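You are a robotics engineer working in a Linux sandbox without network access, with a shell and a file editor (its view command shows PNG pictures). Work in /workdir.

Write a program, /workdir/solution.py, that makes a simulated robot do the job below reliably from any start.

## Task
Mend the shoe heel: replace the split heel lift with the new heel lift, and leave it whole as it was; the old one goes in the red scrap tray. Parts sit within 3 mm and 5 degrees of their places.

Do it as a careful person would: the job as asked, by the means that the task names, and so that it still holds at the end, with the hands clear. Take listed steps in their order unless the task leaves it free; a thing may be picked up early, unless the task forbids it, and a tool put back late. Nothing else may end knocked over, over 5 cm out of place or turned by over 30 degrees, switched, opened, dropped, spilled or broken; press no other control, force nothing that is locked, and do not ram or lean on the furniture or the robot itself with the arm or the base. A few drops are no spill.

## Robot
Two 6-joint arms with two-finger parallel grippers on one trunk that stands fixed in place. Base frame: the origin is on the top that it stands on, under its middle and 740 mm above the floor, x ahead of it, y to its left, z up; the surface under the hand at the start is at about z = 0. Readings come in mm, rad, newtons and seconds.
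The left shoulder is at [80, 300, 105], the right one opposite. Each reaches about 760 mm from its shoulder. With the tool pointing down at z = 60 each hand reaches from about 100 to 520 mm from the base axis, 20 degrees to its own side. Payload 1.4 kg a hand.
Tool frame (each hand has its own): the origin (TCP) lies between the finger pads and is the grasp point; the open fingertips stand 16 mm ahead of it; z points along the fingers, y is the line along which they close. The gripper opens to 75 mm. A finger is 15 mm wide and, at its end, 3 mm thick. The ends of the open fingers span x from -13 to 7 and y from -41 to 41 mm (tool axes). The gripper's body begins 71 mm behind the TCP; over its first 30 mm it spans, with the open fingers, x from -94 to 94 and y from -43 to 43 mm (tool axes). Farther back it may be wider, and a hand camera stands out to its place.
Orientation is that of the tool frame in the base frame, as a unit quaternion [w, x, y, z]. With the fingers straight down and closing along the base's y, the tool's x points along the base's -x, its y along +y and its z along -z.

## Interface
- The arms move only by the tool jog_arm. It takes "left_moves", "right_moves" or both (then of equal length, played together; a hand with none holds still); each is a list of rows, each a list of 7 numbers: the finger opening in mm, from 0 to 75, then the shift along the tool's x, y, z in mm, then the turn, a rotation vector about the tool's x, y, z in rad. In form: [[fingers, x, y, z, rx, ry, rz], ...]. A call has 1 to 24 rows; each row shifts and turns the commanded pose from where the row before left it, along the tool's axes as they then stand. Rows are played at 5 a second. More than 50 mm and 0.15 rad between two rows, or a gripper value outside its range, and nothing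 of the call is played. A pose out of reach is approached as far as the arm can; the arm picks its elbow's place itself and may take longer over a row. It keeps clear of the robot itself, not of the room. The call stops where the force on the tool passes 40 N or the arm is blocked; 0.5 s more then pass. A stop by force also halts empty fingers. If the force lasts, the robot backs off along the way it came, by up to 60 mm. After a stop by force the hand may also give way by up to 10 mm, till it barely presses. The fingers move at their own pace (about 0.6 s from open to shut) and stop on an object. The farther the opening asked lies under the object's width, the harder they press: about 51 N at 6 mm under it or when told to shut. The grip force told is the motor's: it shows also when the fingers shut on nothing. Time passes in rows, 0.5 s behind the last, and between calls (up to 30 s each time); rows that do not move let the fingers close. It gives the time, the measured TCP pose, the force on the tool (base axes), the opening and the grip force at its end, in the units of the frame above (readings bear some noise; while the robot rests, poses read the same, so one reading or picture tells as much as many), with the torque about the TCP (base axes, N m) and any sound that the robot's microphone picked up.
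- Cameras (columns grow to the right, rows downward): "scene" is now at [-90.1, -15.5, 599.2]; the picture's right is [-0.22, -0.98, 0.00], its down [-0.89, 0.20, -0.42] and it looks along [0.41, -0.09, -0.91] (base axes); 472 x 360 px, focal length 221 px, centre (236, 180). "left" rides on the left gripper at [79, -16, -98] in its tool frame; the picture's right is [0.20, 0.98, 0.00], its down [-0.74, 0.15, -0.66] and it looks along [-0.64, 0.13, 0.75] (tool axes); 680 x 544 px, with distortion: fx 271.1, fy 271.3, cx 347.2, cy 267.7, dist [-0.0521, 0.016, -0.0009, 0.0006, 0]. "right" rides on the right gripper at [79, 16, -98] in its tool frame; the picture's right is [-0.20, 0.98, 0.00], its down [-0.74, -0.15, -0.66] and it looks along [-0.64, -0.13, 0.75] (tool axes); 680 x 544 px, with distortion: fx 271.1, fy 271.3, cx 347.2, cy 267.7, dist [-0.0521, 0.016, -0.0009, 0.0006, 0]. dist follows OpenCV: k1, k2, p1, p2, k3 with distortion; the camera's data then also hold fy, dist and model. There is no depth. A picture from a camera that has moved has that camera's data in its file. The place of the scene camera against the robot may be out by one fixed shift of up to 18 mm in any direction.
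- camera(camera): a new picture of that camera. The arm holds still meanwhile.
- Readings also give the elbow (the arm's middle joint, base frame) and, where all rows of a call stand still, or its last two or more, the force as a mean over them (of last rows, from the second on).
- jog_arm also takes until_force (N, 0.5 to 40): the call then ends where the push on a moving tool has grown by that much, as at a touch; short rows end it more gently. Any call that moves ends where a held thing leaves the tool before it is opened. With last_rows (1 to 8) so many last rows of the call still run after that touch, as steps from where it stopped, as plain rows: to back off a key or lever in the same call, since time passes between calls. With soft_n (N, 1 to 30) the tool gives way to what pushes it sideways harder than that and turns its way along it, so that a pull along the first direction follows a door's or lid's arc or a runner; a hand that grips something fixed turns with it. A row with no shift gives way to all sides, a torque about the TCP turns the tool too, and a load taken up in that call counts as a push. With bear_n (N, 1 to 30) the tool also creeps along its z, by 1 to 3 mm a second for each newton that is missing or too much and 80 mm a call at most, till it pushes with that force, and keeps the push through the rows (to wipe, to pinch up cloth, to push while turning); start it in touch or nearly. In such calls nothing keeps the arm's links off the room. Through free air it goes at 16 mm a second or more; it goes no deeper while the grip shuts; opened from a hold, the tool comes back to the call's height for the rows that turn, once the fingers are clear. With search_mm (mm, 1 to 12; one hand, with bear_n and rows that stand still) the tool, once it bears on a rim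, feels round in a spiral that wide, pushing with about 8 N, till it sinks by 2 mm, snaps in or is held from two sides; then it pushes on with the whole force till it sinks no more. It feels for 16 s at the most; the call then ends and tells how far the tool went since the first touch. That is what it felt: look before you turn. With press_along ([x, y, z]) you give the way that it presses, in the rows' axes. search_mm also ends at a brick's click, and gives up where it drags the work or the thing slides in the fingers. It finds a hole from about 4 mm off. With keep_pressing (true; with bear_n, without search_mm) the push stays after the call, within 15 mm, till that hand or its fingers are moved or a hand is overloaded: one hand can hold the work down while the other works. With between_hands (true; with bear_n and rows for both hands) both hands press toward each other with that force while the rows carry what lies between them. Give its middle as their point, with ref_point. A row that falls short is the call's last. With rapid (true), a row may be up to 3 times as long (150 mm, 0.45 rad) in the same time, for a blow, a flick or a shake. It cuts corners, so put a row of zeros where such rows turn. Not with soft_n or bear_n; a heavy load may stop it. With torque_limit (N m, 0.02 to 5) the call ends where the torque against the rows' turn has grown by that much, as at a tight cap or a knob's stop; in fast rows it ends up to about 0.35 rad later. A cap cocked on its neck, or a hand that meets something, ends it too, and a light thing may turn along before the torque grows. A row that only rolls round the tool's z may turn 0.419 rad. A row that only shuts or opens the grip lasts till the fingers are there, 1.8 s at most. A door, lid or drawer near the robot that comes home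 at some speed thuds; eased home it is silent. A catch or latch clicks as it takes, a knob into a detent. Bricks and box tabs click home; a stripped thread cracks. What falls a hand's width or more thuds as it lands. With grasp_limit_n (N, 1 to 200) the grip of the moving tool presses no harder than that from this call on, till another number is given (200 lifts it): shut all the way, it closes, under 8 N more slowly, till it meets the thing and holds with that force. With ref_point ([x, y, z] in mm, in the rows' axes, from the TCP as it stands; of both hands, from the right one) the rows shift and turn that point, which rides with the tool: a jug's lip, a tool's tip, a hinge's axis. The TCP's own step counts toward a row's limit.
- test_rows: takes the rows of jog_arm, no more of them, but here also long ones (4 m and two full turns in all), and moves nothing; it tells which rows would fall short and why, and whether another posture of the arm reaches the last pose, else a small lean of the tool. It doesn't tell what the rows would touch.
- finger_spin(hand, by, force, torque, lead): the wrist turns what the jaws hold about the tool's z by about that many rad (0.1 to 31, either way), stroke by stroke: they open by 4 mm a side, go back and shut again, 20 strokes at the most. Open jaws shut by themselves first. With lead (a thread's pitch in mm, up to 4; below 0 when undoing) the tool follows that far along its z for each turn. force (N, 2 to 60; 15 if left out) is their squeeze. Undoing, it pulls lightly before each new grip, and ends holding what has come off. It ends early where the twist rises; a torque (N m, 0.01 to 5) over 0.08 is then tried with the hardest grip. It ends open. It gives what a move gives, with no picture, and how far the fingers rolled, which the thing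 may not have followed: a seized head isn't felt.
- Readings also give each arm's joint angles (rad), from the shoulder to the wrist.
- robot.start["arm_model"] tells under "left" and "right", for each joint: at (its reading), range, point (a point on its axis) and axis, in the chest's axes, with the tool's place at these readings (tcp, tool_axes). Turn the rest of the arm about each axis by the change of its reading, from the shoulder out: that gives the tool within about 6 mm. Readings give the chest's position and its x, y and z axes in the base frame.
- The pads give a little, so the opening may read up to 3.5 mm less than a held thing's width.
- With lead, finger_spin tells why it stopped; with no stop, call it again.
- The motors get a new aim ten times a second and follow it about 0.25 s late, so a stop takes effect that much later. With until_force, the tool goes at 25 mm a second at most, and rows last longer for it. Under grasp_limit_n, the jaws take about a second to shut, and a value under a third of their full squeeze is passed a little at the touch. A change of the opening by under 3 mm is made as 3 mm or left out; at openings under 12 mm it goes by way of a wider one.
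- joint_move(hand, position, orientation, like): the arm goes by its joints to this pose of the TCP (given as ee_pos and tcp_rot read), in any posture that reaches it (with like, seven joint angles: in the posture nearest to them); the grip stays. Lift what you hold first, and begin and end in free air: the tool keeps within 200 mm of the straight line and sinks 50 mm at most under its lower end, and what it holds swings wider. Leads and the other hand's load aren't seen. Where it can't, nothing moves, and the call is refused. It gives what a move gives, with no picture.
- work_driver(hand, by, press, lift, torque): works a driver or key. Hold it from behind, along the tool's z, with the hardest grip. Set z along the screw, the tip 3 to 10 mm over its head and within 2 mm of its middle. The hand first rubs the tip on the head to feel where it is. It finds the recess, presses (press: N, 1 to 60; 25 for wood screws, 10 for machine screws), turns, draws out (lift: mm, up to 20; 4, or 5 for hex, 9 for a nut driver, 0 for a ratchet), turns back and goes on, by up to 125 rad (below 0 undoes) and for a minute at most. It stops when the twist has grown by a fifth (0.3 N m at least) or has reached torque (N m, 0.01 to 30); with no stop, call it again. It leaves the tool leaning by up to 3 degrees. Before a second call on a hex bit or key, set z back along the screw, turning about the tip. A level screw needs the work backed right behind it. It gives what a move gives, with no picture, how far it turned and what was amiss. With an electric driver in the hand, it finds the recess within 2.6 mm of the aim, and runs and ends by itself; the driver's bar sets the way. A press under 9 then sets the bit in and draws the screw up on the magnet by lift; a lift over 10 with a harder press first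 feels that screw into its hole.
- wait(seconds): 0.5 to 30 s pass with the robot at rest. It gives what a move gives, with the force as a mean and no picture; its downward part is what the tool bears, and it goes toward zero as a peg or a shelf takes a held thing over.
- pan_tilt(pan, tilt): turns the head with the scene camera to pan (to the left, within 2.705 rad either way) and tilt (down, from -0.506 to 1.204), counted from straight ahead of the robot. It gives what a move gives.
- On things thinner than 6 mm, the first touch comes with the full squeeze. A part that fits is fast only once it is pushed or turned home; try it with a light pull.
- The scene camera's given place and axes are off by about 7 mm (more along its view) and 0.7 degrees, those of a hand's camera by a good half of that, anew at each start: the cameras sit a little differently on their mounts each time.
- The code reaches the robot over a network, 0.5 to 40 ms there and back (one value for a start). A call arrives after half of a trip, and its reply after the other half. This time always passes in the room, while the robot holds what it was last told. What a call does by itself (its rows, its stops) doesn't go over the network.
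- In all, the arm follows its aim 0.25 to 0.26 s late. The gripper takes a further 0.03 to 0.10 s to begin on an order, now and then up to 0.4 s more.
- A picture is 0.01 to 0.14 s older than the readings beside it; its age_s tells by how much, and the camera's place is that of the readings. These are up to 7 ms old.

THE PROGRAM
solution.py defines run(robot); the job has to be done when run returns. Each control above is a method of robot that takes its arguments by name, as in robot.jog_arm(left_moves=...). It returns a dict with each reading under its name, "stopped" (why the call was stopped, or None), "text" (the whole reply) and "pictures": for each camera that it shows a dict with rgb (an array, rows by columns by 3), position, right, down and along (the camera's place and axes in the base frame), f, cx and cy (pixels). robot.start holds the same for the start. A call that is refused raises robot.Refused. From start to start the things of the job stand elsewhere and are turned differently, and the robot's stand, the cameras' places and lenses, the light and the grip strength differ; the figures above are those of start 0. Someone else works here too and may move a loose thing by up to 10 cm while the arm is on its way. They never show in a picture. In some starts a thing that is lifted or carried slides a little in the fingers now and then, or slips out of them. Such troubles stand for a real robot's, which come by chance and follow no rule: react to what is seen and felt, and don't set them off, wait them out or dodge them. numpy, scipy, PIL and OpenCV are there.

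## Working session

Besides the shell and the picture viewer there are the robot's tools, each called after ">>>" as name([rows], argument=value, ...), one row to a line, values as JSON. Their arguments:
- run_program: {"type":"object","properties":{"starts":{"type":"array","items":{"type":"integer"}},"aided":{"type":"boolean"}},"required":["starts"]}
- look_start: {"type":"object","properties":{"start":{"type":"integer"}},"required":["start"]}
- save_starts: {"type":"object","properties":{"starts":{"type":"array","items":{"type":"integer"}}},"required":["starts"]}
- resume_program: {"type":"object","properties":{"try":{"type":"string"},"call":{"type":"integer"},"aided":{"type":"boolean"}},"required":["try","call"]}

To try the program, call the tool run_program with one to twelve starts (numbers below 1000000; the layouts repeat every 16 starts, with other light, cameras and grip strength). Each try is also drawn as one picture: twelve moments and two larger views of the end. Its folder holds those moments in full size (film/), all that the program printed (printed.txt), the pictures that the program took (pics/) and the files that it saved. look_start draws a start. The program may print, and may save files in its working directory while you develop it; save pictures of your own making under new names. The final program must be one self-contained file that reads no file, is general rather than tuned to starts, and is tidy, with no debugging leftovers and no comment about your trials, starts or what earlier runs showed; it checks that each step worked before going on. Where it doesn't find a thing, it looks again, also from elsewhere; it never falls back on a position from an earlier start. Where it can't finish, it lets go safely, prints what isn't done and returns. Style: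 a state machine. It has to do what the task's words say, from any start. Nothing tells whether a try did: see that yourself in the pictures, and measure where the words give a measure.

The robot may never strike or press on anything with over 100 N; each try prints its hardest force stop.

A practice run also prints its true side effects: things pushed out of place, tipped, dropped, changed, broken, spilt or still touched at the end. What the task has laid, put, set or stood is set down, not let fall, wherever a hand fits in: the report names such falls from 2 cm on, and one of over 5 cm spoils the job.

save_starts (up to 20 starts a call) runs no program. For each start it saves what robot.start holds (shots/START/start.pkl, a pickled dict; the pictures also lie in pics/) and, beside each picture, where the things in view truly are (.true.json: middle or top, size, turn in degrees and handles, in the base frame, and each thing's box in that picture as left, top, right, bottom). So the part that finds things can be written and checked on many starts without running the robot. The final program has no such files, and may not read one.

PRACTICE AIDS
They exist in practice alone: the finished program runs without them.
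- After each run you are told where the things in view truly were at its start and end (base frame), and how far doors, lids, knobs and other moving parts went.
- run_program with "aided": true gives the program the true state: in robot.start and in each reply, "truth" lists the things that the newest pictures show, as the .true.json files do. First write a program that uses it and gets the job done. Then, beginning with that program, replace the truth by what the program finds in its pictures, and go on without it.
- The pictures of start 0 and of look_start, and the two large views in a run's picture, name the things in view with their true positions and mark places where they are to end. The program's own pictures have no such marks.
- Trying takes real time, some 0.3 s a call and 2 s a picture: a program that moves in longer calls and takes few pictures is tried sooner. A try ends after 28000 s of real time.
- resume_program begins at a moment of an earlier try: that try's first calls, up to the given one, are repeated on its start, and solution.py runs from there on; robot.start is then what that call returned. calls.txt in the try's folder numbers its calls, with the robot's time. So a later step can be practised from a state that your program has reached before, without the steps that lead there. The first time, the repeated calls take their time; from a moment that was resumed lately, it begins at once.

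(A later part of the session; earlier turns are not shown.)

```bash
cd /workdir && cat src/a_geom.py src/b_model.py src/c_fit.py
```

```text
"""Mend a shoe heel: swap its split lift for the new one and put the rest of the heel back.

The rubber tip and the sound lift are drawn off the pins and parked, the split lift goes in the red tray,
and the new lift, the sound lift and the tip go back on; the tip is pressed until it clicks.
Things are found by fitting their outlines to pictures. Lengths are in millimetres, angles in radians.
"""
from collections import Counter, namedtuple
from contextlib import suppress
from itertools import cycle, product

import cv2
import numpy as np
from scipy.ndimage import minimum_filter1d, uniform_filter1d
from scipy.optimize import least_squares
from scipy.spatial.transform import Rotation

DEG = np.pi / 180
X, Y, Z = np.eye(3)


# ---------------------------------------------------------------- frames

def unit(v):
    return v / np.maximum(np.linalg.norm(v, axis=-1, keepdims=True), 1e-9)


def frame(shift=(0, 0, 0), turn=(0, 0, 0)):
    """A 4 x 4 pose from a shift and a rotation vector."""
    pose = np.eye(4)
    pose[:3, :3] = cv2.Rodrigues(np.array(turn, float))[0]
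    pose[:3, 3] = shift
    return pose


def frame_of_axes(origin, x, y, z):
    u, _, vt = np.linalg.svd(np.array([x, y, z], float).T)
    pose = frame(origin)
    pose[:3, :3] = u @ vt
    return pose


def inverse(pose):
    return np.linalg.inv(pose)


def carry(pose, points):
    return np.asarray(points, float) @ pose[:3, :3].T + pose[:3, 3]


def turn_of(matrix):
    return Rotation.from_matrix(matrix[:3, :3]).as_rotvec()


def gap(a, b):
    """Shift and turn that lead from pose a to pose b, in the axes of a."""
    step = inverse(a) @ b
    return np.r_[step[:3, 3], turn_of(step)]


def size(step, shift, turn):
    """How long a step is, counted in the given shift or turn."""
    return max(np.linalg.norm(step[:3]) / shift, np.linalg.norm(step[3:]) / turn)


def wrapped(angle):
    return (angle + np.pi) % (2 * np.pi) - np.pi


def raised(pose, height):
    return frame(Z * height) @ pose


def heading(pose):
    return np.arctan2(pose[1, 0], pose[0, 0])


def tilt(pose):
    return np.arccos(np.clip(pose[2, 2], -1, 1))


def level(pose, height):
    """The same place and heading, lying flat at the given height."""
    return frame([*pose[:2, 3], height], Z * heading(pose))


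def pointing_down(place, way, pitch=0.0):
    """A tool pose with the fingers down, leaning forward by pitch; its camera is at the back."""
    return frame(place, Z * way) @ frame(turn=Y * (np.pi - pitch))


def spread(shift, turn):
    """Standard deviations of a pose: millimetres and degrees in, millimetres and radians out."""
    return np.r_[np.broadcast_to(shift, 3), np.broadcast_to(turn, 3) * DEG]


# ---------------------------------------------------------------- shapes (millimetres)
# A part's origin is on its underside between its holes; x runs to its straight front, z up.
# The stand's origin is on the heel seat between the pins, with the same axes.
# A tint is brightness, red over green and green over blue, as logarithms against the table's wood;
# a part has a lowest and a highest one. Its clarity is the least score with which its outline shows.
# An edge point is a row: place, tangent, expected colour step outward (zero: any), rounding radius.

Block = namedtuple('Block', 'pose low high rounding')
Part = namedtuple('Part', 'name length width height holes clarity tint')
TIP = Part('rubber heel tip', 56.2, 54.0, 11.5, False, 0.85, ((-2.4, -0.36, -0.48), (-0.45, -0.05, -0.14)))
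SOUND = Part('sound heel lift', 57.5, 56.0, 12.0, True, 0.78, ((-1.0, 0.08, -0.12), (0.15, 0.45, 0.36)))
SPLIT = Part('split heel lift', 58.0, 58.0, 12.0, True, 0.85, ((-0.9, -0.34, -0.42), (0.35, -0.08, -0.14)))
NEW = Part('new heel lift', 58.0, 58.0, 12.0, True, 0.81, ((-0.1, -0.3, -0.17), (0.75, 0.1, 0.2)))
SEAT = Part('heel seat', 59.2, 60.2, 5.3, False, 0.0, ((-2.6, -0.5, -0.6), (0.2, 0.7, 0.4)))
WORN, MENDED = [SPLIT, SOUND, TIP], [NEW, SOUND, TIP]

FRONT = 27.1
PIN_X, PIN_RADIUS, PIN_TOP, HOLE_RADIUS = 12.0, 2.0, 31.0, 2.6
SEAT_Z, ON_PINS = 102.0, 27.5
PLATE_BACK, PLATE_FRONT, PLATE_HALF, PLATE_HEIGHT, PLATE_ROUNDING = -41.2, 98.9, 60.0, 10.2, 3.8
BOLTS, BOLT_RADIUS, BOLT_HEIGHT = [(x, y) for x in (-28.3, 85.8) for y in (-47.1, 47.1)], 4.7, 13.3
TRAY_HALF, TRAY_WALL, TRAY_HEIGHT, TRAY_FLOOR = (70.0, 65.0), 8.0, 30.0, 4.0

# Where the cameras are meant to sit on the tools, and the outline that each sees of its two
# fingers: from the outer base over the tip to the inner base, y counted outward from the pad.
MOUNTS = {'left': frame([78.6, -16.4, -98.1], [-0.5994, -0.4875, 1.304]),
          'right': frame([78.6, 16.4, -98.1], [-0.5146, -0.6329, 1.6899])}
FINGERS = np.array([[[6.5, 24.5, -51.6], [6.4, 7.5, -10.7], [6.6, 2.4, 16.9],
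                     [6.3, -0.2, 16.0], [-7.8, -0.2, 15.3], [-34.0, 0.4, -23.8]],
                    [[9.2, 20.0, -48.0], [9.0, 5.9, -13.5], [8.2, 1.9, 14.4],
                     [6.6, 0.0, 15.5], [-5.1, 0.2, 15.6], [-36.3, 0.2, -25.2]]])
FINGER_LENGTH, FINGER_HALF, PAD_GIVE = 16.0, 6.5, 0.9
# Cuts through a finger, which flares into a long fin: z, least x, greatest x, thickness.
FINGER_SECTIONS = [(16, -7, 7, 2.5), (-11, -26, 9, 7.5), (-32, -42, 9, 17), (-45, -62, 10, 22),
                   (-54, -88, 12, 25), (-71, -88, 12, 25)]
WIDE = 75.0
# How far above a part's underside the fingertips grip it: on the table, and on the heel.
LOOSE_GRIP_ROOM, STACK_GRIP_ROOM = 1.8, {TIP: 3.0, SOUND: 3.0, SPLIT: 4.5}

ANY = np.zeros(3)
DARK_INSIDE = unit(np.ones(3))
GREY_ON_WOOD = unit(np.array([1.0, 0.45, 0.0]))


def height_of(stack):
    return sum(part.height for part in stack)


def centre_of(part):
    return np.array([FRONT - part.length / 2, 0, part.height / 2])


def heel_shape(part):
    """Points and outward normals round a heel lift."""
    half = part.width / 2
    centre = FRONT - part.length + half
    across, along = np.linspace(-0.92, 0.92, 14) * half, np.linspace(centre + 2, FRONT - 2, 7)
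    angle = np.linspace(92, 268, 24) * DEG
    rays = np.c_[np.cos(angle), np.sin(angle)]
    flat = np.vstack([np.c_[np.full(14, FRONT), across], np.c_[along[::-1], np.full(7, half)],
                      rays * half + [centre, 0], np.c_[along, np.full(7, -half)]])
    return flat, np.vstack([np.tile([1, 0], (14, 1)), np.tile([0, 1], (7, 1)), rays, np.tile([0, -1], (7, 1))])


def ring_shape(x, y, radius):
    angle = np.arange(8) * 45 * DEG
    rays = np.c_[np.cos(angle), np.sin(angle)]
    return rays * radius + [x, y], rays


def box_shape(back, front, half, count=16, corner=7):
    along = np.linspace(back + corner, front - corner, count)
    across, one = np.linspace(corner - half, half - corner, count), np.ones(count)
    flat = np.vstack([np.c_[front * one, across], np.c_[along, half * one],
                      np.c_[back * one, across], np.c_[along, -half * one]])
    return flat, np.repeat([[1, 0], [0, 1], [-1, 0], [0, -1]], count, axis=0)


def facing(shape, eye):
    flat, normals = shape
    return (unit(eye[:2] - flat) * normals).sum(axis=1)


def edge_rows(shape, height, step=ANY, radius=0.0):
    """Edge points along a level outline."""
    flat, normals = shape
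    one = np.ones(len(flat))
    return np.c_[flat, height * one, -normals[:, 1], normals[:, 0], 0 * one, np.outer(one, step), radius * one]


def solid_of(shape, bottom, top, pose=np.eye(4)):
    """The planes (normal, distance) round an upright prism."""
    flat, normals = shape
    planes = np.vstack([np.c_[normals, np.zeros(len(flat)), (flat * normals).sum(axis=1)],
                        [0, 0, 1, top], [0, 0, -1, -bottom]])
    normals = planes[:, :3] @ pose[:3, :3].T
    return np.c_[normals, planes[:, 3] + normals @ pose[:3, 3]]


def part_model(part, holes=True, squash=np.eye(3)):
    """A loose part: its upper rim, its holes and the near side of its lower rim."""
    shape = heel_shape(part)

    def model(eye):
        edges = [edge_rows(shape, part.height), edge_rows(shape, 0.0)[facing(shape, eye) > 0.3]]
        if part.holes and holes:
            edges += [edge_rows(ring_shape(x, 0, HOLE_RADIUS), part.height, DARK_INSIDE) for x in (-PIN_X, PIN_X)]
        edges = np.vstack(edges)
        edges[:, 0:3] = edges[:, 0:3] @ squash
        return edges, []
    return model


def stand_model(stack):
    """The stand's plate and bolts, the heel seat, the parts stacked on it and the pins."""
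    round_ = PLATE_ROUNDING
    plate = box_shape(PLATE_BACK + round_, PLATE_FRONT - round_, PLATE_HALF - round_)
    seat = heel_shape(SEAT)

    def model(eye):
        near, side = facing(plate, eye) > 0, facing(seat, eye)
        edges = [edge_rows(plate, round_ - SEAT_Z, GREY_ON_WOOD, round_)[near],
                 edge_rows(plate, PLATE_HEIGHT - round_ - SEAT_Z, GREY_ON_WOOD, round_)[~near],
                 edge_rows(seat, -SEAT.height, 0.5 * DARK_INSIDE)[side > 0.1]]
        edges += [edge_rows(ring_shape(x, y, BOLT_RADIUS), BOLT_HEIGHT - SEAT_Z, -DARK_INSIDE) for x, y in BOLTS]
        hiding = [solid_of(box_shape(-36.0, 250.0, 37.0, 2), -75.0, -SEAT.height - 0.5),
                  solid_of(seat, -SEAT.height, 0.0)]
        for k, part in enumerate(stack):
            shape, bottom = heel_shape(part), height_of(stack[:k])
            edges.append(edge_rows(shape, bottom)[facing(shape, eye) > 0.2])
            hiding.append(solid_of(shape, bottom, bottom + part.height))
        if stack:
            edges.append(edge_rows(heel_shape(stack[-1]), height_of(stack)))
        else:
            edges.append(edge_rows(seat, 0.0, 0.5 * DARK_INSIDE)[side < -0.05])
        edges += [[x, 0, z, 0, 0, way, *ANY, PIN_RADIUS] for z in np.arange(height_of(stack) + 2, PIN_TOP - 6, 2.5)
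                  for x in (-PIN_X, PIN_X) for way in (-1, 1)]
        return np.vstack(edges), hiding
    return model


def finger_outlines(hand, opening):
    """Each finger's side of the tool and its outline."""
    sides = (-1, 1) if hand == 'left' else (1, -1)
    return [(side, (outline + Y * opening / 2) * [1, side, 1]) for side, outline in zip(sides, FINGERS)]


def finger_model(hand, opening):
    edges = [[*(a + share * (b - a)), *(unit(b - a) * side), *DARK_INSIDE, 0]
             for side, outline in finger_outlines(hand, opening)
             for a, b, count in zip(outline, outline[1:], (12, 8, 2, 3, 14))
             for share in (np.arange(count) + 0.7) / (count + 0.4)]
    return lambda eye: (np.array(edges), [])


def corners_of(low, high):
    return np.array([[x, y, z] for x in (low[0], high[0]) for y in (low[1], high[1]) for z in (low[2], high[2])], float)


def outline_of(part):
    """Points round the lower and the upper rim of a part."""
    flat = heel_shape(part)[0]
    return np.vstack([np.c_[flat, np.full(len(flat), height)] for height in (0.0, part.height)])


def gripper_points(hand, opening):
    """Points on the fingers, the gripper's body and its camera."""
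    sections = [[[x, y + opening / 2, z] for x in np.linspace(front, back, 5) for y in (0, thickness)]
                for z, front, back, thickness in FINGER_SECTIONS]
    finger = np.vstack([*sections, *((np.array(a) + b) / 2 for a, b in zip(sections, sections[1:]))])
    body = [[x, y, z] for x in np.linspace(-94, 8, 5) for y in (-43, -15, 15, 43) for z in (-71, -101, -140)]
    camera = MOUNTS[hand][:3, 3] + corners_of((-16, -16, -26), (16, 16, 6))
    return np.vstack([finger, finger * [1, -1, 1], body, camera, camera[::2] - 35 * X])


def shoe_blocks(stand):
    """The plate, less the room that fingertips can do without, and the shoe from heel to toe."""
    return [Block(stand, (PLATE_BACK + 5, 5 - PLATE_HALF, -SEAT_Z), (PLATE_FRONT - 5, PLATE_HALF - 5, 5 - SEAT_Z), 0.0),
            Block(stand, (-2, 0, 15 - SEAT_Z), (45, 0, 0), 36.0),
            Block(stand, (45, -32, -62), (85, 32, 15), 6.0),
            Block(stand, (125, 0, -45), (180, 0, 36), 50.0)]


def heel_blocks(stand, stack):
    """The pins and the stack."""
    return [Block(stand, (-PIN_X, 0, 0), (PIN_X, 0, PIN_TOP - 3), 4.0),
            Block(stand, (-20, -19, 0), (FRONT - 8, 19, height_of(stack)), 10.0)]


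def tray_blocks(tray):
    """The tray's four walls."""
    x, y = np.array(TRAY_HALF) - TRAY_WALL / 2
    ends = [((-x, -y), (x, -y)), ((-x, y), (x, y)), ((-x, -y), (-x, y)), ((x, -y), (x, y))]
    return [Block(tray, (*a, 0), (*b, TRAY_HEIGHT - 5), 0.0) for a, b in ends]


def clearance(points, blocks):
    """The least distance of points from blocks that are rounded in plan."""
    distances = [np.inf]
    for block in blocks:
        local = carry(inverse(block.pose), points).reshape(-1, 3)
        x, y, z = np.maximum(block.low - local, local - block.high).T
        distances.append(corner_distance(corner_distance(x, y) - block.rounding, z).min())
    return min(distances)


def corner_distance(a, b):
    return np.hypot(np.maximum(a, 0), np.maximum(b, 0)) + np.minimum(np.maximum(a, b), 0)


def finger_room(in_hand):
    """How far above the underside of a held part the fingers end."""
    return carry(inverse(in_hand), [[x, 0, FINGER_LENGTH] for x in (-FINGER_HALF, FINGER_HALF)])[:, 2].min()


def grip_on(part, turn, pitch, room=LOOSE_GRIP_ROOM):
    """The tool's pose on a part: across its sides near the pins, or from its front to its back."""
    x = 6.0 if abs(np.cos(turn)) > 0.5 else centre_of(part)[0]
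    tips = [x, 0, room + FINGER_HALF * abs(np.sin(pitch))]
    return pointing_down(tips, turn, pitch) @ frame(-Z * FINGER_LENGTH)


def turning_grip():
    """A grip on the tip that leans back, so that tilting the hand forward stands the tip on its round edge."""
    return frame(12 * X) @ grip_on(TIP, 0.0, -25 * DEG)


def touch_on(place, way, pitch):
    """The tool's pose with the lowest corner of its shut fingers on a place."""
    return pointing_down(place, way, pitch) @ frame([-FINGER_HALF * np.sign(pitch), 0, -FINGER_LENGTH])
# ---------------------------------------------------------------- fitting outlines to pictures

# A fit's score is the mean clarity of its edges; marks is that of the edges with a known colour step alone.
Fit = namedtuple('Fit', 'pose score count marks')
WOOD = np.array([4.7, 0.35, 0.42])
TABLE_SAMPLES = np.array([[x, y, 0.0] for x in range(-60, 600, 12) for y in range(-600, 700, 12)])


class Shot:
    """A picture with its lens, the camera's pose as read, and its colour gradients."""

    def __init__(self, picture, pose=None, shade=0.0):
        self.shade = shade
        self.rgb = cv2.GaussianBlur(np.asarray(picture['rgb'], np.float32), (0, 0), 0.7)
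        self.height, self.width = self.rgb.shape[:2]
        self.focal = np.array([picture['f'], picture.get('fy', picture['f'])], float)
        self.centre = np.array([picture['cx'], picture['cy']], float)
        self.dist = np.array(picture.get('dist', np.zeros(5)), float)
        given = frame_of_axes(*(picture[key] for key in ('position', 'right', 'down', 'along')))
        self.pose = given if pose is None else pose
        light = cv2.GaussianBlur(self.rgb.mean(axis=2), (0, 0), 5)[..., None] + 25
        self.slopes = [cv2.Sobel(self.rgb, -1, *order) / (8 * light) for order in ((1, 0), (0, 1))]
        self.covered = np.zeros((self.height, self.width), np.uint8)
        tints = np.log(self.rgb + 6) @ np.array([[1 / 3, 1, 0], [1 / 3, -1, 1], [1 / 3, 0, -1]], np.float32)
        pixels = self.project(carry(inverse(self.pose), TABLE_SAMPLES))
        table = sample(tints, pixels)
        table = table[self.is_open(pixels) & (np.abs(table - WOOD) < [1.0, 0.22, 0.25]).all(axis=1)]
        self.tints = tints - np.float32(np.median(table, axis=0) if len(table) > 20 else WOOD)

    def project(self, points):
        """Pixels of points given in the camera's frame."""
        flat = np.clip(points[..., :2] / np.maximum(points[..., 2:], 1.0), -3, 3)
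        k1, k2, p1, p2, k3 = self.dist
        x, y = flat[..., 0], flat[..., 1]
        r = x * x + y * y
        gain = 1 + r * (k1 + r * (k2 + r * k3))
        bent = np.stack([x * gain + 2 * p1 * x * y + p2 * (r + 2 * x * x),
                         y * gain + 2 * p2 * x * y + p1 * (r + 2 * y * y)], axis=-1)
        return np.where(points[..., 2:] > 1.0, bent * self.focal + self.centre, -1000.0)

    def is_open(self, pixels, border=3):
        """Which pixels lie in the picture and are not covered."""
        size = np.array([self.width, self.height])
        inside = ((pixels >= border) & (pixels < size - border)).all(axis=-1)
        at = np.clip(np.round(pixels), 0, size - 1).astype(int)
        return inside & (self.covered[at[..., 1], at[..., 0]] == 0)

    def cover(self, points):
        """Leave out of account what lies within the outline of points given in the camera's frame."""
        hull = cv2.convexHull(np.round(self.project(points)).astype(np.int32))
        cv2.fillConvexPoly(self.covered, hull, 1)
        cv2.polylines(self.covered, [hull], True, 1, 7)

    def top_tint(self, part, pose):
        """The tint of the upper face of a part at a pose in the camera's frame."""
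        flat = np.vstack([heel_shape(part)[0] * share for share in (0.2, 0.6, 0.8)])
        pixels = self.project(carry(pose, np.c_[flat, np.full(len(flat), part.height)]))
        return np.median(sample(self.tints, pixels), axis=0)

    def edge_strength(self, pixels, normals, steps):
        """How clearly an edge with the given normal and colour step shows at rows of pixels."""
        du, dv = (sample(slope, pixels) for slope in self.slopes)
        nu, nv = normals[:, None, :1], normals[:, None, 1:]
        across, along = du * nu + dv * nv, dv * nu - du * nv
        signed = np.einsum('nkc,nc->nk', across, steps)
        strength = np.where(steps.any(axis=1)[:, None], signed, np.linalg.norm(across, axis=2))
        return np.maximum(strength - 0.5 * np.linalg.norm(along, axis=2), 0)


def sample(image, pixels):
    where = np.asarray(pixels, np.float32)
    rows = where.reshape(len(where), -1, 2)
    values = cv2.remap(image, rows, None, cv2.INTER_LINEAR, borderMode=cv2.BORDER_REPLICATE)
    return values.reshape(where.shape[:-1] + image.shape[2:])


def clarity(strength):
    return strength ** 2 / (strength ** 2 + 0.03 ** 2)


def behind(eye, points, solid):
    """Which points a convex solid, given by its planes, hides from the eye."""
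    start = solid[:, :3] @ eye - solid[:, 3] + 0.4
    rate = (points - eye) @ solid[:, :3].T
    crossing = -start / np.where(np.abs(rate) < 1e-9, 1e-9, rate)
    enters = np.where(rate < 0, crossing, 0).max(axis=1)
    leaves = np.where(rate >= 0, crossing, 1).min(axis=1)
    return enters < np.minimum(leaves, 1)


class Outline:
    """The edges of a model that a picture can show when the model is near a given pose."""

    def __init__(self, shot, model, pose):
        self.shot = shot
        eye = inverse(pose)[:3, 3]
        edges, solids = model(eye)
        outward = unit(np.cross(edges[:, 0:3] - eye, edges[:, 3:6]))
        edges[:, 0:3] += outward * edges[:, 9:10]
        self.keep = shot.is_open(shot.project(carry(pose, edges[:, 0:3])))
        for solid in solids:
            self.keep &= ~behind(eye, edges[:, 0:3], solid)
        edges = edges[self.keep]
        self.points, self.tangents, self.steps = edges[:, 0:3], edges[:, 3:6], edges[:, 6:9]

    def place(self, pose):
        """Pixels and outward normals of the edge points."""
        pixels = self.shot.project(carry(pose, self.points))
        ahead = unit(self.shot.project(carry(pose, self.points + 0.1 * self.tangents)) - pixels)
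        return pixels, np.c_[-ahead[:, 1], ahead[:, 0]]

    def motion(self, pose, pixels):
        """How the pixels move with a small shift and turn of the model."""
        moves = [np.broadcast_to(axis, self.points.shape) for axis in (X, Y, Z)]
        moves += [np.cross(axis, self.points) for axis in (X, Y, Z)]
        moved = self.shot.project(carry(pose, self.points + 1e-4 * np.array(moves)))
        return (moved - pixels).transpose(1, 2, 0) / 1e-4

    def clarities(self, pose):
        pixels, normals = self.place(pose)
        near = pixels[:, None] + np.array([-0.5, 0, 0.5])[:, None] * normals[:, None]
        return clarity(self.shot.edge_strength(near, normals, self.steps).max(axis=1))

    def offsets(self, pixels, normals, reach):
        """Distance along each normal to the best edge in reach, and how clear that edge is."""
        away = np.arange(-reach - 0.5, reach + 0.6, 0.5)
        line = pixels[:, None] + away[:, None] * normals[:, None]
        strength = self.shot.edge_strength(line, normals, self.steps)
        left, middle, right = strength[:, :-2], strength[:, 1:-1], strength[:, 2:]
        peaks = np.where((middle > left) & (middle >= right), middle, 0)
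        best = (np.sqrt(peaks) * np.exp(-(away[1:-1] / reach) ** 2)).argmax(axis=1)
        pick = np.arange(len(best)), best
        curve = np.minimum(left[pick] - 2 * middle[pick] + right[pick], -1e-9)
        fine = np.clip(0.25 * (left[pick] - right[pick]) / curve, -0.25, 0.25)
        return away[1:-1][best] + fine, clarity(peaks[pick])

    def likely_starts(self, guess, sigma, reach, count):
        """Poses that put the outline on the best matching shifts in the picture."""
        pixels, normals = self.place(guess)
        line = np.arange(-reach, reach + 1, 1.5)
        shifts = np.stack(np.meshgrid(line, line), axis=-1).reshape(-1, 2)
        strength = self.shot.edge_strength(pixels[:, None] + shifts, normals, self.steps)
        votes = cv2.GaussianBlur(clarity(strength).mean(axis=0).reshape(len(line), -1), (0, 0), 0.8)
        peaks = np.where(votes == cv2.dilate(votes, np.ones((3, 3))), votes, 0).ravel()
        motion = self.motion(guess, pixels).reshape(-1, 6)
        solver = np.linalg.solve(motion.T @ motion + np.diag(sigma ** -2.0), motion.T)
        steps = [solver @ np.tile(shifts[i], len(pixels)) for i in np.argsort(-peaks)[:count]]
        return [guess @ frame(step[:3], step[3:]) for step in steps]

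    def refine(self, pose, guess, sigma, reaches):
        """Pull the outline onto the picture's edges."""
        prior = np.diag(sigma ** -2.0)
        for reach in reaches:
            pixels, normals = self.place(pose)
            offset, clear = self.offsets(pixels, normals, reach)
            motion = np.einsum('nd,ndk->nk', normals, self.motion(pose, pixels))
            step, scale = np.zeros(6), 0.3 * reach
            for _ in range(3):
                weight = clear / (scale ** 2 + (offset - motion @ step) ** 2) / 3
                firmness = motion.T @ (motion * weight[:, None]) + prior
                step = np.linalg.solve(firmness, motion.T @ (weight * offset) - prior @ gap(guess, pose))
            pose = pose @ frame(step[:3], step[3:])
        return pose


def fit_model(shot, model, guess, sigma, reach, tries=8):
    """The model's pose in the camera's frame near a guess, or None if too little of it is in view."""
    outline = Outline(shot, model, guess)
    if len(outline.points) < 20:
        return None
    starts = [guess] + outline.likely_starts(guess, sigma, reach, 3)
    outline = Outline(shot, model, starts[1])
    if len(outline.points) < 20:
        return None

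    def merit(pose):
        return outline.clarities(pose).sum() - 0.7 * np.sum((gap(guess, pose) / sigma) ** 2)

    pose = max((outline.refine(start, guess, sigma, (7, 5, 3, 2)) for start in starts), key=merit)
    dice = np.random.default_rng(0)
    for _ in range(tries):
        step = dice.normal(size=6) * np.minimum(sigma, spread(2.5, 3.0))
        other = outline.refine(pose @ frame(step[:3], step[3:]), guess, sigma, (7, 5, 3, 2))
        pose = max(pose, other, key=merit)
    outline = Outline(shot, model, pose)
    if len(outline.points) < 20:
        return None
    pose = outline.refine(pose, guess, sigma, (2, 1.5, 1.5))
    clear, marked = outline.clarities(pose), outline.steps.any(axis=1)
    return Fit(pose, clear.mean(), len(clear), clear[marked].mean() if marked.any() else 1.0)


def best_of(fits):
    return max(filter(None, fits), key=lambda fit: fit.score, default=None)


def scores(fit, least):
    return fit is not None and fit.score >= least
```

```bash
cd /workdir && cat src/d_find.py src/e_arm.py
```

```text
# ---------------------------------------------------------------- finding things in pictures

# The turns of a part that lies flat, and of one that stands on its straight front or on a side.
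LYING = [frame(turn=Z * way * DEG) for way in range(0, 360, 15)]
STANDING = [[frame(turn=Z * way * DEG) @ frame(turn=Y * 90 * DEG) @ frame(turn=Z * spin * DEG)
             for way in range(0, 360, 12)] for spin in (0, 90, 270)]
GLOW = [[0, 0, 0], [0, 0.14, 0.14]]  # how light from the table widens the range of an upright face's tint


class TopView:
    """What a picture shows of a level plane, on a square grid: columns along x, rows along y."""

    def __init__(self, shot, centre, half, cell):
        line = np.arange(-half, half + cell / 2, cell)
        self.cell, self.shade, self.ray = cell, shot.shade, unit(centre - shot.pose[:3, 3])
        self.places = np.stack(np.meshgrid(line, line, [0.0]), axis=-1)[:, :, 0] + centre
        pixels = shot.project(carry(inverse(shot.pose), self.places))
        self.open = shot.is_open(pixels)
        self.tints = cv2.GaussianBlur(sample(shot.tints, pixels), (0, 0), 0.7)
        along_x, along_y = (cv2.Sobel(self.tints, -1, *order) / 8 for order in ((1, 0), (0, 1)))
        xx, yy, xy = ((a * b).sum(axis=2) for a, b in ((along_x, along_x), (along_y, along_y), (along_x, along_y)))
        self.contrast = np.sqrt(xx + yy)
        self.grain = [np.float32(self.open) * value / (xx + yy + 0.04 ** 2) for value in (xx - yy, 2 * xy)]

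    def votes(self, part, turn):
        """How well the edges round each place match the outline of a part's top that is turned so."""
        rim, reach, total = edge_rows(heel_shape(part), 0.0), int(60 / self.cell), 0
        points, tangents = (carry(turn, rows) for rows in (rim[:, 0:3], rim[:, 3:6]))
        points, tangents = (rows - np.outer(rows[:, 2], self.ray / self.ray[2]) for rows in (points, tangents))
        cells = np.clip(np.round(points / self.cell).astype(int) + reach, 0, 2 * reach)
        doubled = 2 * np.arctan2(-tangents[:, 0], tangents[:, 1])
        for grain, weights in zip(self.grain, (np.cos(doubled), np.sin(doubled))):
            stencil = np.zeros((2 * reach + 1, 2 * reach + 1), np.float32)
            np.add.at(stencil, (cells[:, 1], cells[:, 0]), weights / len(rim))
            total = total + cv2.filter2D(grain, -1, stencil, borderType=cv2.BORDER_CONSTANT)
        return total

    def likely_parts(self, part, count=4, turns=LYING, patch=30):
        """Poses at which the plane shows something with the outline of a part's top and a patch of its tint."""
        votes = np.array([self.votes(part, turn) for turn in turns])
        inner = cv2.blur(self.tints, (int(patch / self.cell),) * 2)
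        merit = votes.max(axis=0) * self.open / (1 + tint_error(inner, part, self.shade) ** 6)
        window = np.ones((int(30 / self.cell),) * 2)
        rows, columns = np.nonzero((merit == cv2.dilate(merit, window)) & (merit > 0.15))
        order, choice = np.argsort(-merit[rows, columns])[:count], votes.argmax(axis=0)
        return [frame(self.places[at]) @ turns[choice[at]] @ frame(-Z * part.height)
                for at in zip(rows[order], columns[order])]

    def tray(self):
        """The pose at which the tray covers the most red and the least else, or None."""
        evidence = np.float32(self.open * np.where(self.tints[..., 1] > 0.45, 1, -1))
        reach, turns, votes = int(100 / self.cell), np.arange(12) * 15 * DEG, []
        for turn in turns:
            corners = cv2.boxPoints(((reach, reach), 2 * np.array(TRAY_HALF) / self.cell, turn / DEG))
            stencil = np.zeros((2 * reach + 1, 2 * reach + 1), np.float32)
            cv2.fillConvexPoly(stencil, np.int32(corners.round()), 1)
            stencil = cv2.GaussianBlur(stencil / stencil.sum(), (0, 0), 4 / self.cell)
            votes.append(cv2.filter2D(evidence, -1, stencil, borderType=cv2.BORDER_CONSTANT))
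        way, row, column = np.unravel_index(np.argmax(votes), np.shape(votes))
        return frame(self.places[row, column] * [1, 1, 0], Z * turns[way]) if np.max(votes) > 0.4 else None

    def leaflet(self):
        """The block that the leaflet fills, leaning back from the near edge of the largest white patch."""
        white = (self.tints[..., 0] > -0.15) & (self.tints[..., 1] < -0.1) & (self.tints[..., 2] < -0.12)
        count, labels, stats, _ = cv2.connectedComponentsWithStats(np.uint8(white & self.open))
        areas = stats[1:, cv2.CC_STAT_AREA] * self.cell ** 2
        if count < 2 or areas.max() < 150 ** 2:
            return None
        patch = np.float32(self.places[labels == 1 + areas.argmax()][:, :2])
        corners = cv2.approxPolyDP(cv2.convexHull(patch), 12, True)[:, 0]
        sides = np.roll(corners, -1, axis=0) - corners
        near = np.argmax(-sides[:, 1])
        foot = frame([*(corners[near] + sides[near] / 2), 0], Z * np.arctan2(sides[near, 0], -sides[near, 1]))
        half = max(np.linalg.norm(sides[near]) / 2, 215)
        return Block(foot @ frame(turn=Y * 20 * DEG), (0, -half, 0), (150, half, 300), 5.0)

    def room(self):
        """How far each place is from anything that is not bare table."""
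        wood = (np.abs(self.tints) < [0.7, 0.15, 0.17]).all(axis=2)
        marks = np.uint8(self.contrast > 0.05)
        _, labels, stats, _ = cv2.connectedComponentsWithStats(marks)
        marked = (labels > 0) & (stats[labels, cv2.CC_STAT_AREA] * self.cell ** 2 > 80)
        bare = np.pad(np.uint8(wood & self.open & ~marked), 1)
        return cv2.distanceTransform(bare, cv2.DIST_L2, 5)[1:-1, 1:-1] * self.cell


def tint_error(tints, part, shade):
    """Under 1 where a tint can be that of the part, darkened by no more than the shade."""
    low, high = np.array(part.tint) - [shade * X, 0 * X]
    return (np.abs(2 * tints - low - high) / (high - low)).max(axis=-1)


def sightings(shot, part, fits):
    """Scores and poses of the fits that show a part's holes and tint, the best first."""
    found = [(fit.score, shot.pose @ fit.pose) for fit in fits
             if fit and fit.marks > 0.68 and tint_error(shot.top_tint(part, fit.pose), part, shot.shade) < 1]
    return sorted(found, key=lambda pair: -pair[0])


def sight_parts(shot, part, centre, half, coarse=False):
    """Where a picture shows a part lying with its underside near a place."""
    view, model = TopView(shot, centre + Z * part.height, half, 3.0 if coarse else 2.0), part_model(part, not coarse)
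    sigma, reach = (spread([6, 6, 4], [3, 3, 10]), 4) if coarse else (spread(8, 10), 8)
    return sightings(shot, part, (fit_model(shot, model, inverse(shot.pose) @ guess, sigma, reach)
                                  for guess in view.likely_parts(part)))


def sight_standing(shot, part, centre):
    """Where a picture clearly shows a part on its edge near a place: scores, and frames with x across its faces."""
    part, guesses = part._replace(tint=np.add(part.tint, GLOW)), []
    for x, y in product((-90, 0, 90), repeat=2):
        view = TopView(shot, np.array([centre[0] + x, centre[1] + y, part.width / 2]), 85, 3.0)
        for turns in STANDING:
            turns = [turn for turn in turns if turn[:3, 2] @ view.ray < -0.15]
            guesses += view.likely_parts(part, 2, turns, 12) if turns else []
    model = part_model(part, holes=False)
    fits = (fit_model(shot, model, inverse(shot.pose) @ guess, spread(10, 10), 8) for guess in guesses)
    return [(score, frame(carry(pose, centre_of(part)), Z * np.arctan2(pose[1, 2], pose[0, 2])))
            for score, pose in sightings(shot, part, (fit for fit in fits if fit and fit.count > 45))
            if score > 0.84 and abs(pose[2, 2]) < 0.15 and -12 < carry(pose, outline_of(part))[:, 2].min() < 16]


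def find_standing(views, part):
    """The frame of a part on its edge on which at least two pictures of places agree, or None."""
    sighted = [sight_standing(shot, part, place) for place, shot in views if shot]

    def support(pose):
        return sum(max((score for score, other in found if np.linalg.norm((pose - other)[:3, 3]) < 20
                        and abs(pose[:3, 0] @ other[:3, 0]) > 0.97), default=0) for found in sighted)

    return max((pose for found in sighted for _, pose in found if support(pose) > 1.8), key=support, default=None)


def shows_holes(shot, part, pose):
    fit = fit_model(shot, part_model(part._replace(holes=True)), inverse(shot.pose) @ pose, spread(2, 2), 3)
    return fit is not None and fit.marks > 0.6


def sight_stand(shot, stack, centre, half, coarse=False):
    """The best fit of the stand, begun wherever the top of its stack seems to be."""
    top, height = stack[-1] if stack else SEAT, height_of(stack)
    view = TopView(shot, [*centre[:2], SEAT_Z + height], half, 3.0 if coarse else 2.0)
    sigma, reach, tries = (spread([6, 6, 10], [1, 1, 8]), 6, 3) if coarse else (spread(7, 4), 24, 24)
    return best_of(fit_model(shot, stand_model(stack), inverse(shot.pose) @ raised(guess, top.height - height),
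                             sigma, reach, tries) for guess in view.likely_parts(top, 5 if coarse else 2))


def sight_tray(shots, centre, half):
    """The tray's pose from the first picture that shows it round a place, or None."""
    trays = (TopView(shot, [*centre[:2], 20.0], half, max(half / 150, 3.0)).tray() for shot in shots)
    return next((tray for tray in trays if tray is not None), None)
# ---------------------------------------------------------------- the arms

# For each joint: a run that gets it moving against its friction, and a step too small to be worth making.
RUN_UP = np.array([0.012, 0.016, 0.016, 0.02, 0.025, 0.03])
DEAD_STEP = np.array([0.001, 0.001, 0.001, 0.002, 0.002, 0.004])


class Trouble(Exception):
    """A step did not work out."""


class NoWay(Trouble):
    """A move cannot be made, and nothing has moved."""


class Chain:
    """The six joints of one arm."""

    def __init__(self, start, side):
        model = start['arm_model'][side]
        chest = frame_of_axes(start['chest position'], *start['chest axes'])
        self.used = [k for k, axis in enumerate(model['axis']) if np.any(axis)]
        self.home = np.array(model['at'])[self.used]
        self.stops = np.array(model['range'])[self.used].T
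        self.offset = np.zeros(6)  # how far the joints truly are from what their motors read
        self.points = carry(chest, model['point'])[self.used]
        self.axes = unit(np.array(model['axis'])[self.used]) @ chest[:3, :3].T
        self.tool = chest @ frame_of_axes(model['tcp'], *model['tool_axes'])
        self.foot = self.points[0] * [1, 1, 0]

    def forward(self, joints):
        """The tool's pose, and how it shifts and turns with each joint."""
        pose, axes, points = np.eye(4), [], []
        for axis, point, angle in zip(self.axes, self.points, joints - self.home):
            axes.append(pose[:3, :3] @ axis)
            points.append(carry(pose, point))
            link = frame(turn=axis * angle)
            link[:3, 3] = point - link[:3, :3] @ point
            pose = pose @ link
        pose = pose @ self.tool
        return pose, np.vstack([np.cross(axes, pose[:3, 3] - np.array(points)).T, np.array(axes).T])

    def pose(self, joints):
        return self.forward(joints)[0]

    def bearing(self, place):
        return np.arctan2(place[1] - self.foot[1], place[0] - self.foot[0])

    def seed(self, goal):
        """The usual posture, swung toward a goal and rolled to its heading."""
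        joints = self.home.copy()
        joints[0] += (self.bearing(goal[:3, 3]) - self.bearing(self.tool[:3, 3])) * self.axes[0, 2]
        pose, rates = self.forward(joints)
        joints[5] += wrapped(heading(goal) - heading(pose)) * np.sign(rates[5, 5])
        return joints

    def limits(self, margin):
        return self.stops + self.offset + [[margin], [-margin]]

    def miss(self, joints, goal, lever):
        """How far a posture leaves the tool from a goal, a turn counted by a lever, and the rates of that."""
        pose, rates = self.forward(joints)
        weight = np.repeat([1.0, lever], 3)
        return weight * np.r_[pose[:3, 3] - goal[:3, 3], turn_of(pose @ inverse(goal))], rates * weight[:, None]

    def solve(self, goal, joints=None, margin=0.04):
        """Joint angles for a pose that keep a margin from their limits, or None."""
        joints = self.seed(goal) if joints is None else joints
        for _ in range(25):
            error, rates = self.miss(joints, goal, 200.0)
            if np.abs(error).max() < 0.01:
                return joints if (joints == np.clip(joints, *self.limits(margin))).all() else None
            step = np.linalg.solve(rates.T @ rates + 25 * np.eye(6), rates.T @ error)
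            joints = joints - step * min(1, 0.4 / np.abs(step).max())
        return None

    def nearest(self, goal, joints=None, margin=0.04):
        """Joint angles for a pose; where the limits forbid it, for its place and as much of its turn as they allow."""
        exact = self.solve(goal, joints, margin)
        if exact is not None:
            return exact
        start = np.clip(self.seed(goal) if joints is None else joints, *self.limits(margin + 0.01))
        return least_squares(lambda angles: self.miss(angles, goal, 20.0)[0], start,
                             lambda angles: self.miss(angles, goal, 20.0)[1], self.limits(margin + 0.005)).x


class Arm:
    """One arm, with what is known of how far friction lets its joints trail."""

    def __init__(self, robot, side):
        self.robot, self.side = robot, side
        self.chain = Chain(robot.start, side)
        self.lag = np.outer([-1, 1], [0.006, 0.02, 0.017, 0.02, 0.016, 0.014])
        self.fingers = WIDE
        self.aim = None
        self.sounds = ''
        self.reply = robot.start

    def reading(self, name):
        return np.array(self.reply[f'{self.side}_{name}'], float)

    @property
    def motors(self):
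        return self.reading('joint angles')[self.chain.used]

    @property
    def joints(self):
        return self.motors + self.chain.offset

    @property
    def tool(self):
        return self.chain.pose(self.joints)

    def push(self):
        """How hard the tool presses on things; what the joints' friction adds is a few newtons."""
        return np.linalg.norm(self.reading('mean force' if f'{self.side}_mean force' in self.reply else 'ft_force'))

    def trim(self, seen, height):
        """Correct the joints' offsets by a thing that is seen at a pose but lies level at a known height."""
        tool, rates = self.chain.forward(self.joints)
        rise = rates[2] + np.cross(rates[3:].T, seen[:3, 3] - tool[:3, 3])[:, 2]
        doubt = np.array([1.5, 0.4 * DEG, 0.4 * DEG])
        rates = np.vstack([rise, rates[3:5]]) / doubt[:, None]
        error = np.r_[height - seen[2, 3], np.cross(seen[:3, 2], Z)[:2]] / doubt
        firmness = np.diag((np.array([1, 0.7, 1, 2, 2, 1]) * DEG) ** -2)
        self.chain.offset = self.chain.offset + np.linalg.solve(rates.T @ rates + firmness, rates.T @ error)

    def relax(self):
        """Aim the motors at where they are, which ends any push and makes the commanded pose known."""
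        aim = self.chain.pose(self.motors + self.lag.mean(axis=0))
        x, y, z, w = Rotation.from_matrix(aim[:3, :3]).as_quat().tolist()
        self.reply = self.robot.joint_move(hand=self.side, position=aim[:3, 3].tolist(), orientation=[w, x, y, z],
                                           like=self.reading('joint angles').tolist())
        self.aim = aim

    def send(self, steps, **options):
        rows = [[float(self.fingers), *map(float, step)] for step in steps]
        self.reply = self.robot.jog_arm(**{f'{self.side}_moves': rows}, **options)
        self.sounds += str(self.reply.get('heard') or '')

    def jog(self, steps):
        self.send(steps)
        if self.reply['stopped'] or 'out of reach' in self.reply['text']:
            self.aim = None
            raise Trouble(f"the {self.side} hand stopped: {self.reply['stopped'] or 'out of reach'}")

    def command(self, postures, stride):
        """Lead the motors' aim through postures and let the joints come to rest."""
        if self.aim is None:
            self.relax()
        steps, start = [], self.chain.solve(self.aim, self.motors, -1)
        for posture in postures:
            ends = [self.chain.pose(start + share * (posture - start)) for share in np.linspace(0, 1, 9)]
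            longest = max(size(gap(a, b), stride, 0.14) for a, b in zip(ends, ends[1:]))
            for share in np.linspace(0, 1, int(8.2 * longest) + 2)[1:]:
                pose = self.chain.pose(start + share * (posture - start))
                steps.append(gap(self.aim, pose))
                self.aim = pose
            start = posture
        steps += [np.zeros(6)] * 2
        for first in range(0, len(steps), 24):
            self.jog(steps[first:first + 24])

    def follow(self, postures, stride=40.0, free=True):
        """Go through postures, aiming each joint ahead by as much as it trails. A move in free air tells how much."""
        aims, last, was = [], self.joints, np.zeros(6)
        for posture in postures:
            run = posture - last
            way = np.sign(run) * (np.abs(run) > DEAD_STEP)
            lead = self.lag.mean(axis=0) + way * (self.lag[1] - self.lag[0]) / 2 - self.chain.offset
            if (way != was).any() and np.abs(run).max() > 0.05:
                aims.append(last + run * 0.025 / np.abs(run).max() + lead)
            aims.append(posture + lead)
            last, was = posture, way
        self.command(np.clip(aims, *(self.chain.stops + [[0.005], [-0.005]])), stride)
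        if not free:
            return
        if size(gap(self.tool, self.chain.pose(last)), 6, 3 * DEG) > 1:
            self.aim = None
            if self.push() > 10:
                raise Trouble(f'the {self.side} hand met something')
        for row, moved in zip(self.lag, (run < -0.5 * RUN_UP, run > 0.5 * RUN_UP)):
            row[moved] += 0.5 * np.clip(last - self.joints, -0.015, 0.015)[moved]
        self.lag = np.clip(self.lag, [[-0.045], [-0.01]], [[0.01], [0.045]])

    def posture(self, goal, joints=None):
        joints = self.chain.nearest(goal, self.joints if joints is None else joints, 0.0)
        if size(gap(self.chain.pose(joints), goal), 3, 8 * DEG) > 1:
            raise NoWay(f'the {self.side} hand cannot reach')
        return joints

    def line(self, start, goal, stride):
        """Postures along the straight way from a posture to a pose."""
        origin, postures = self.chain.pose(start), [start]
        step = gap(origin, goal)
        for share in np.linspace(0, 1, int(size(step, stride, 0.12)) + 2)[1:]:
            postures.append(self.posture(origin @ frame(share * step[:3], share * step[3:]), postures[-1]))
        return postures[1:]

    def glide(self, goal, stride=15.0, free=True):
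        self.follow(self.line(self.joints, goal, stride), stride + 20, free)

    def approach(self, goal):
        """Come down on a pose with a run-up in every joint: friction spoils smaller steps."""
        end = self.posture(goal)
        run = self.posture(raised(goal, 12)) - end
        self.follow([end + np.where(run > -DEAD_STEP, 1, -1) * np.maximum(np.abs(run), RUN_UP), end])

    def ease(self):
        """End a push where the hand stands."""
        self.follow([self.joints], free=False)

    def grip(self, opening):
        self.fingers = opening
        self.jog(np.zeros((3, 6)))
```

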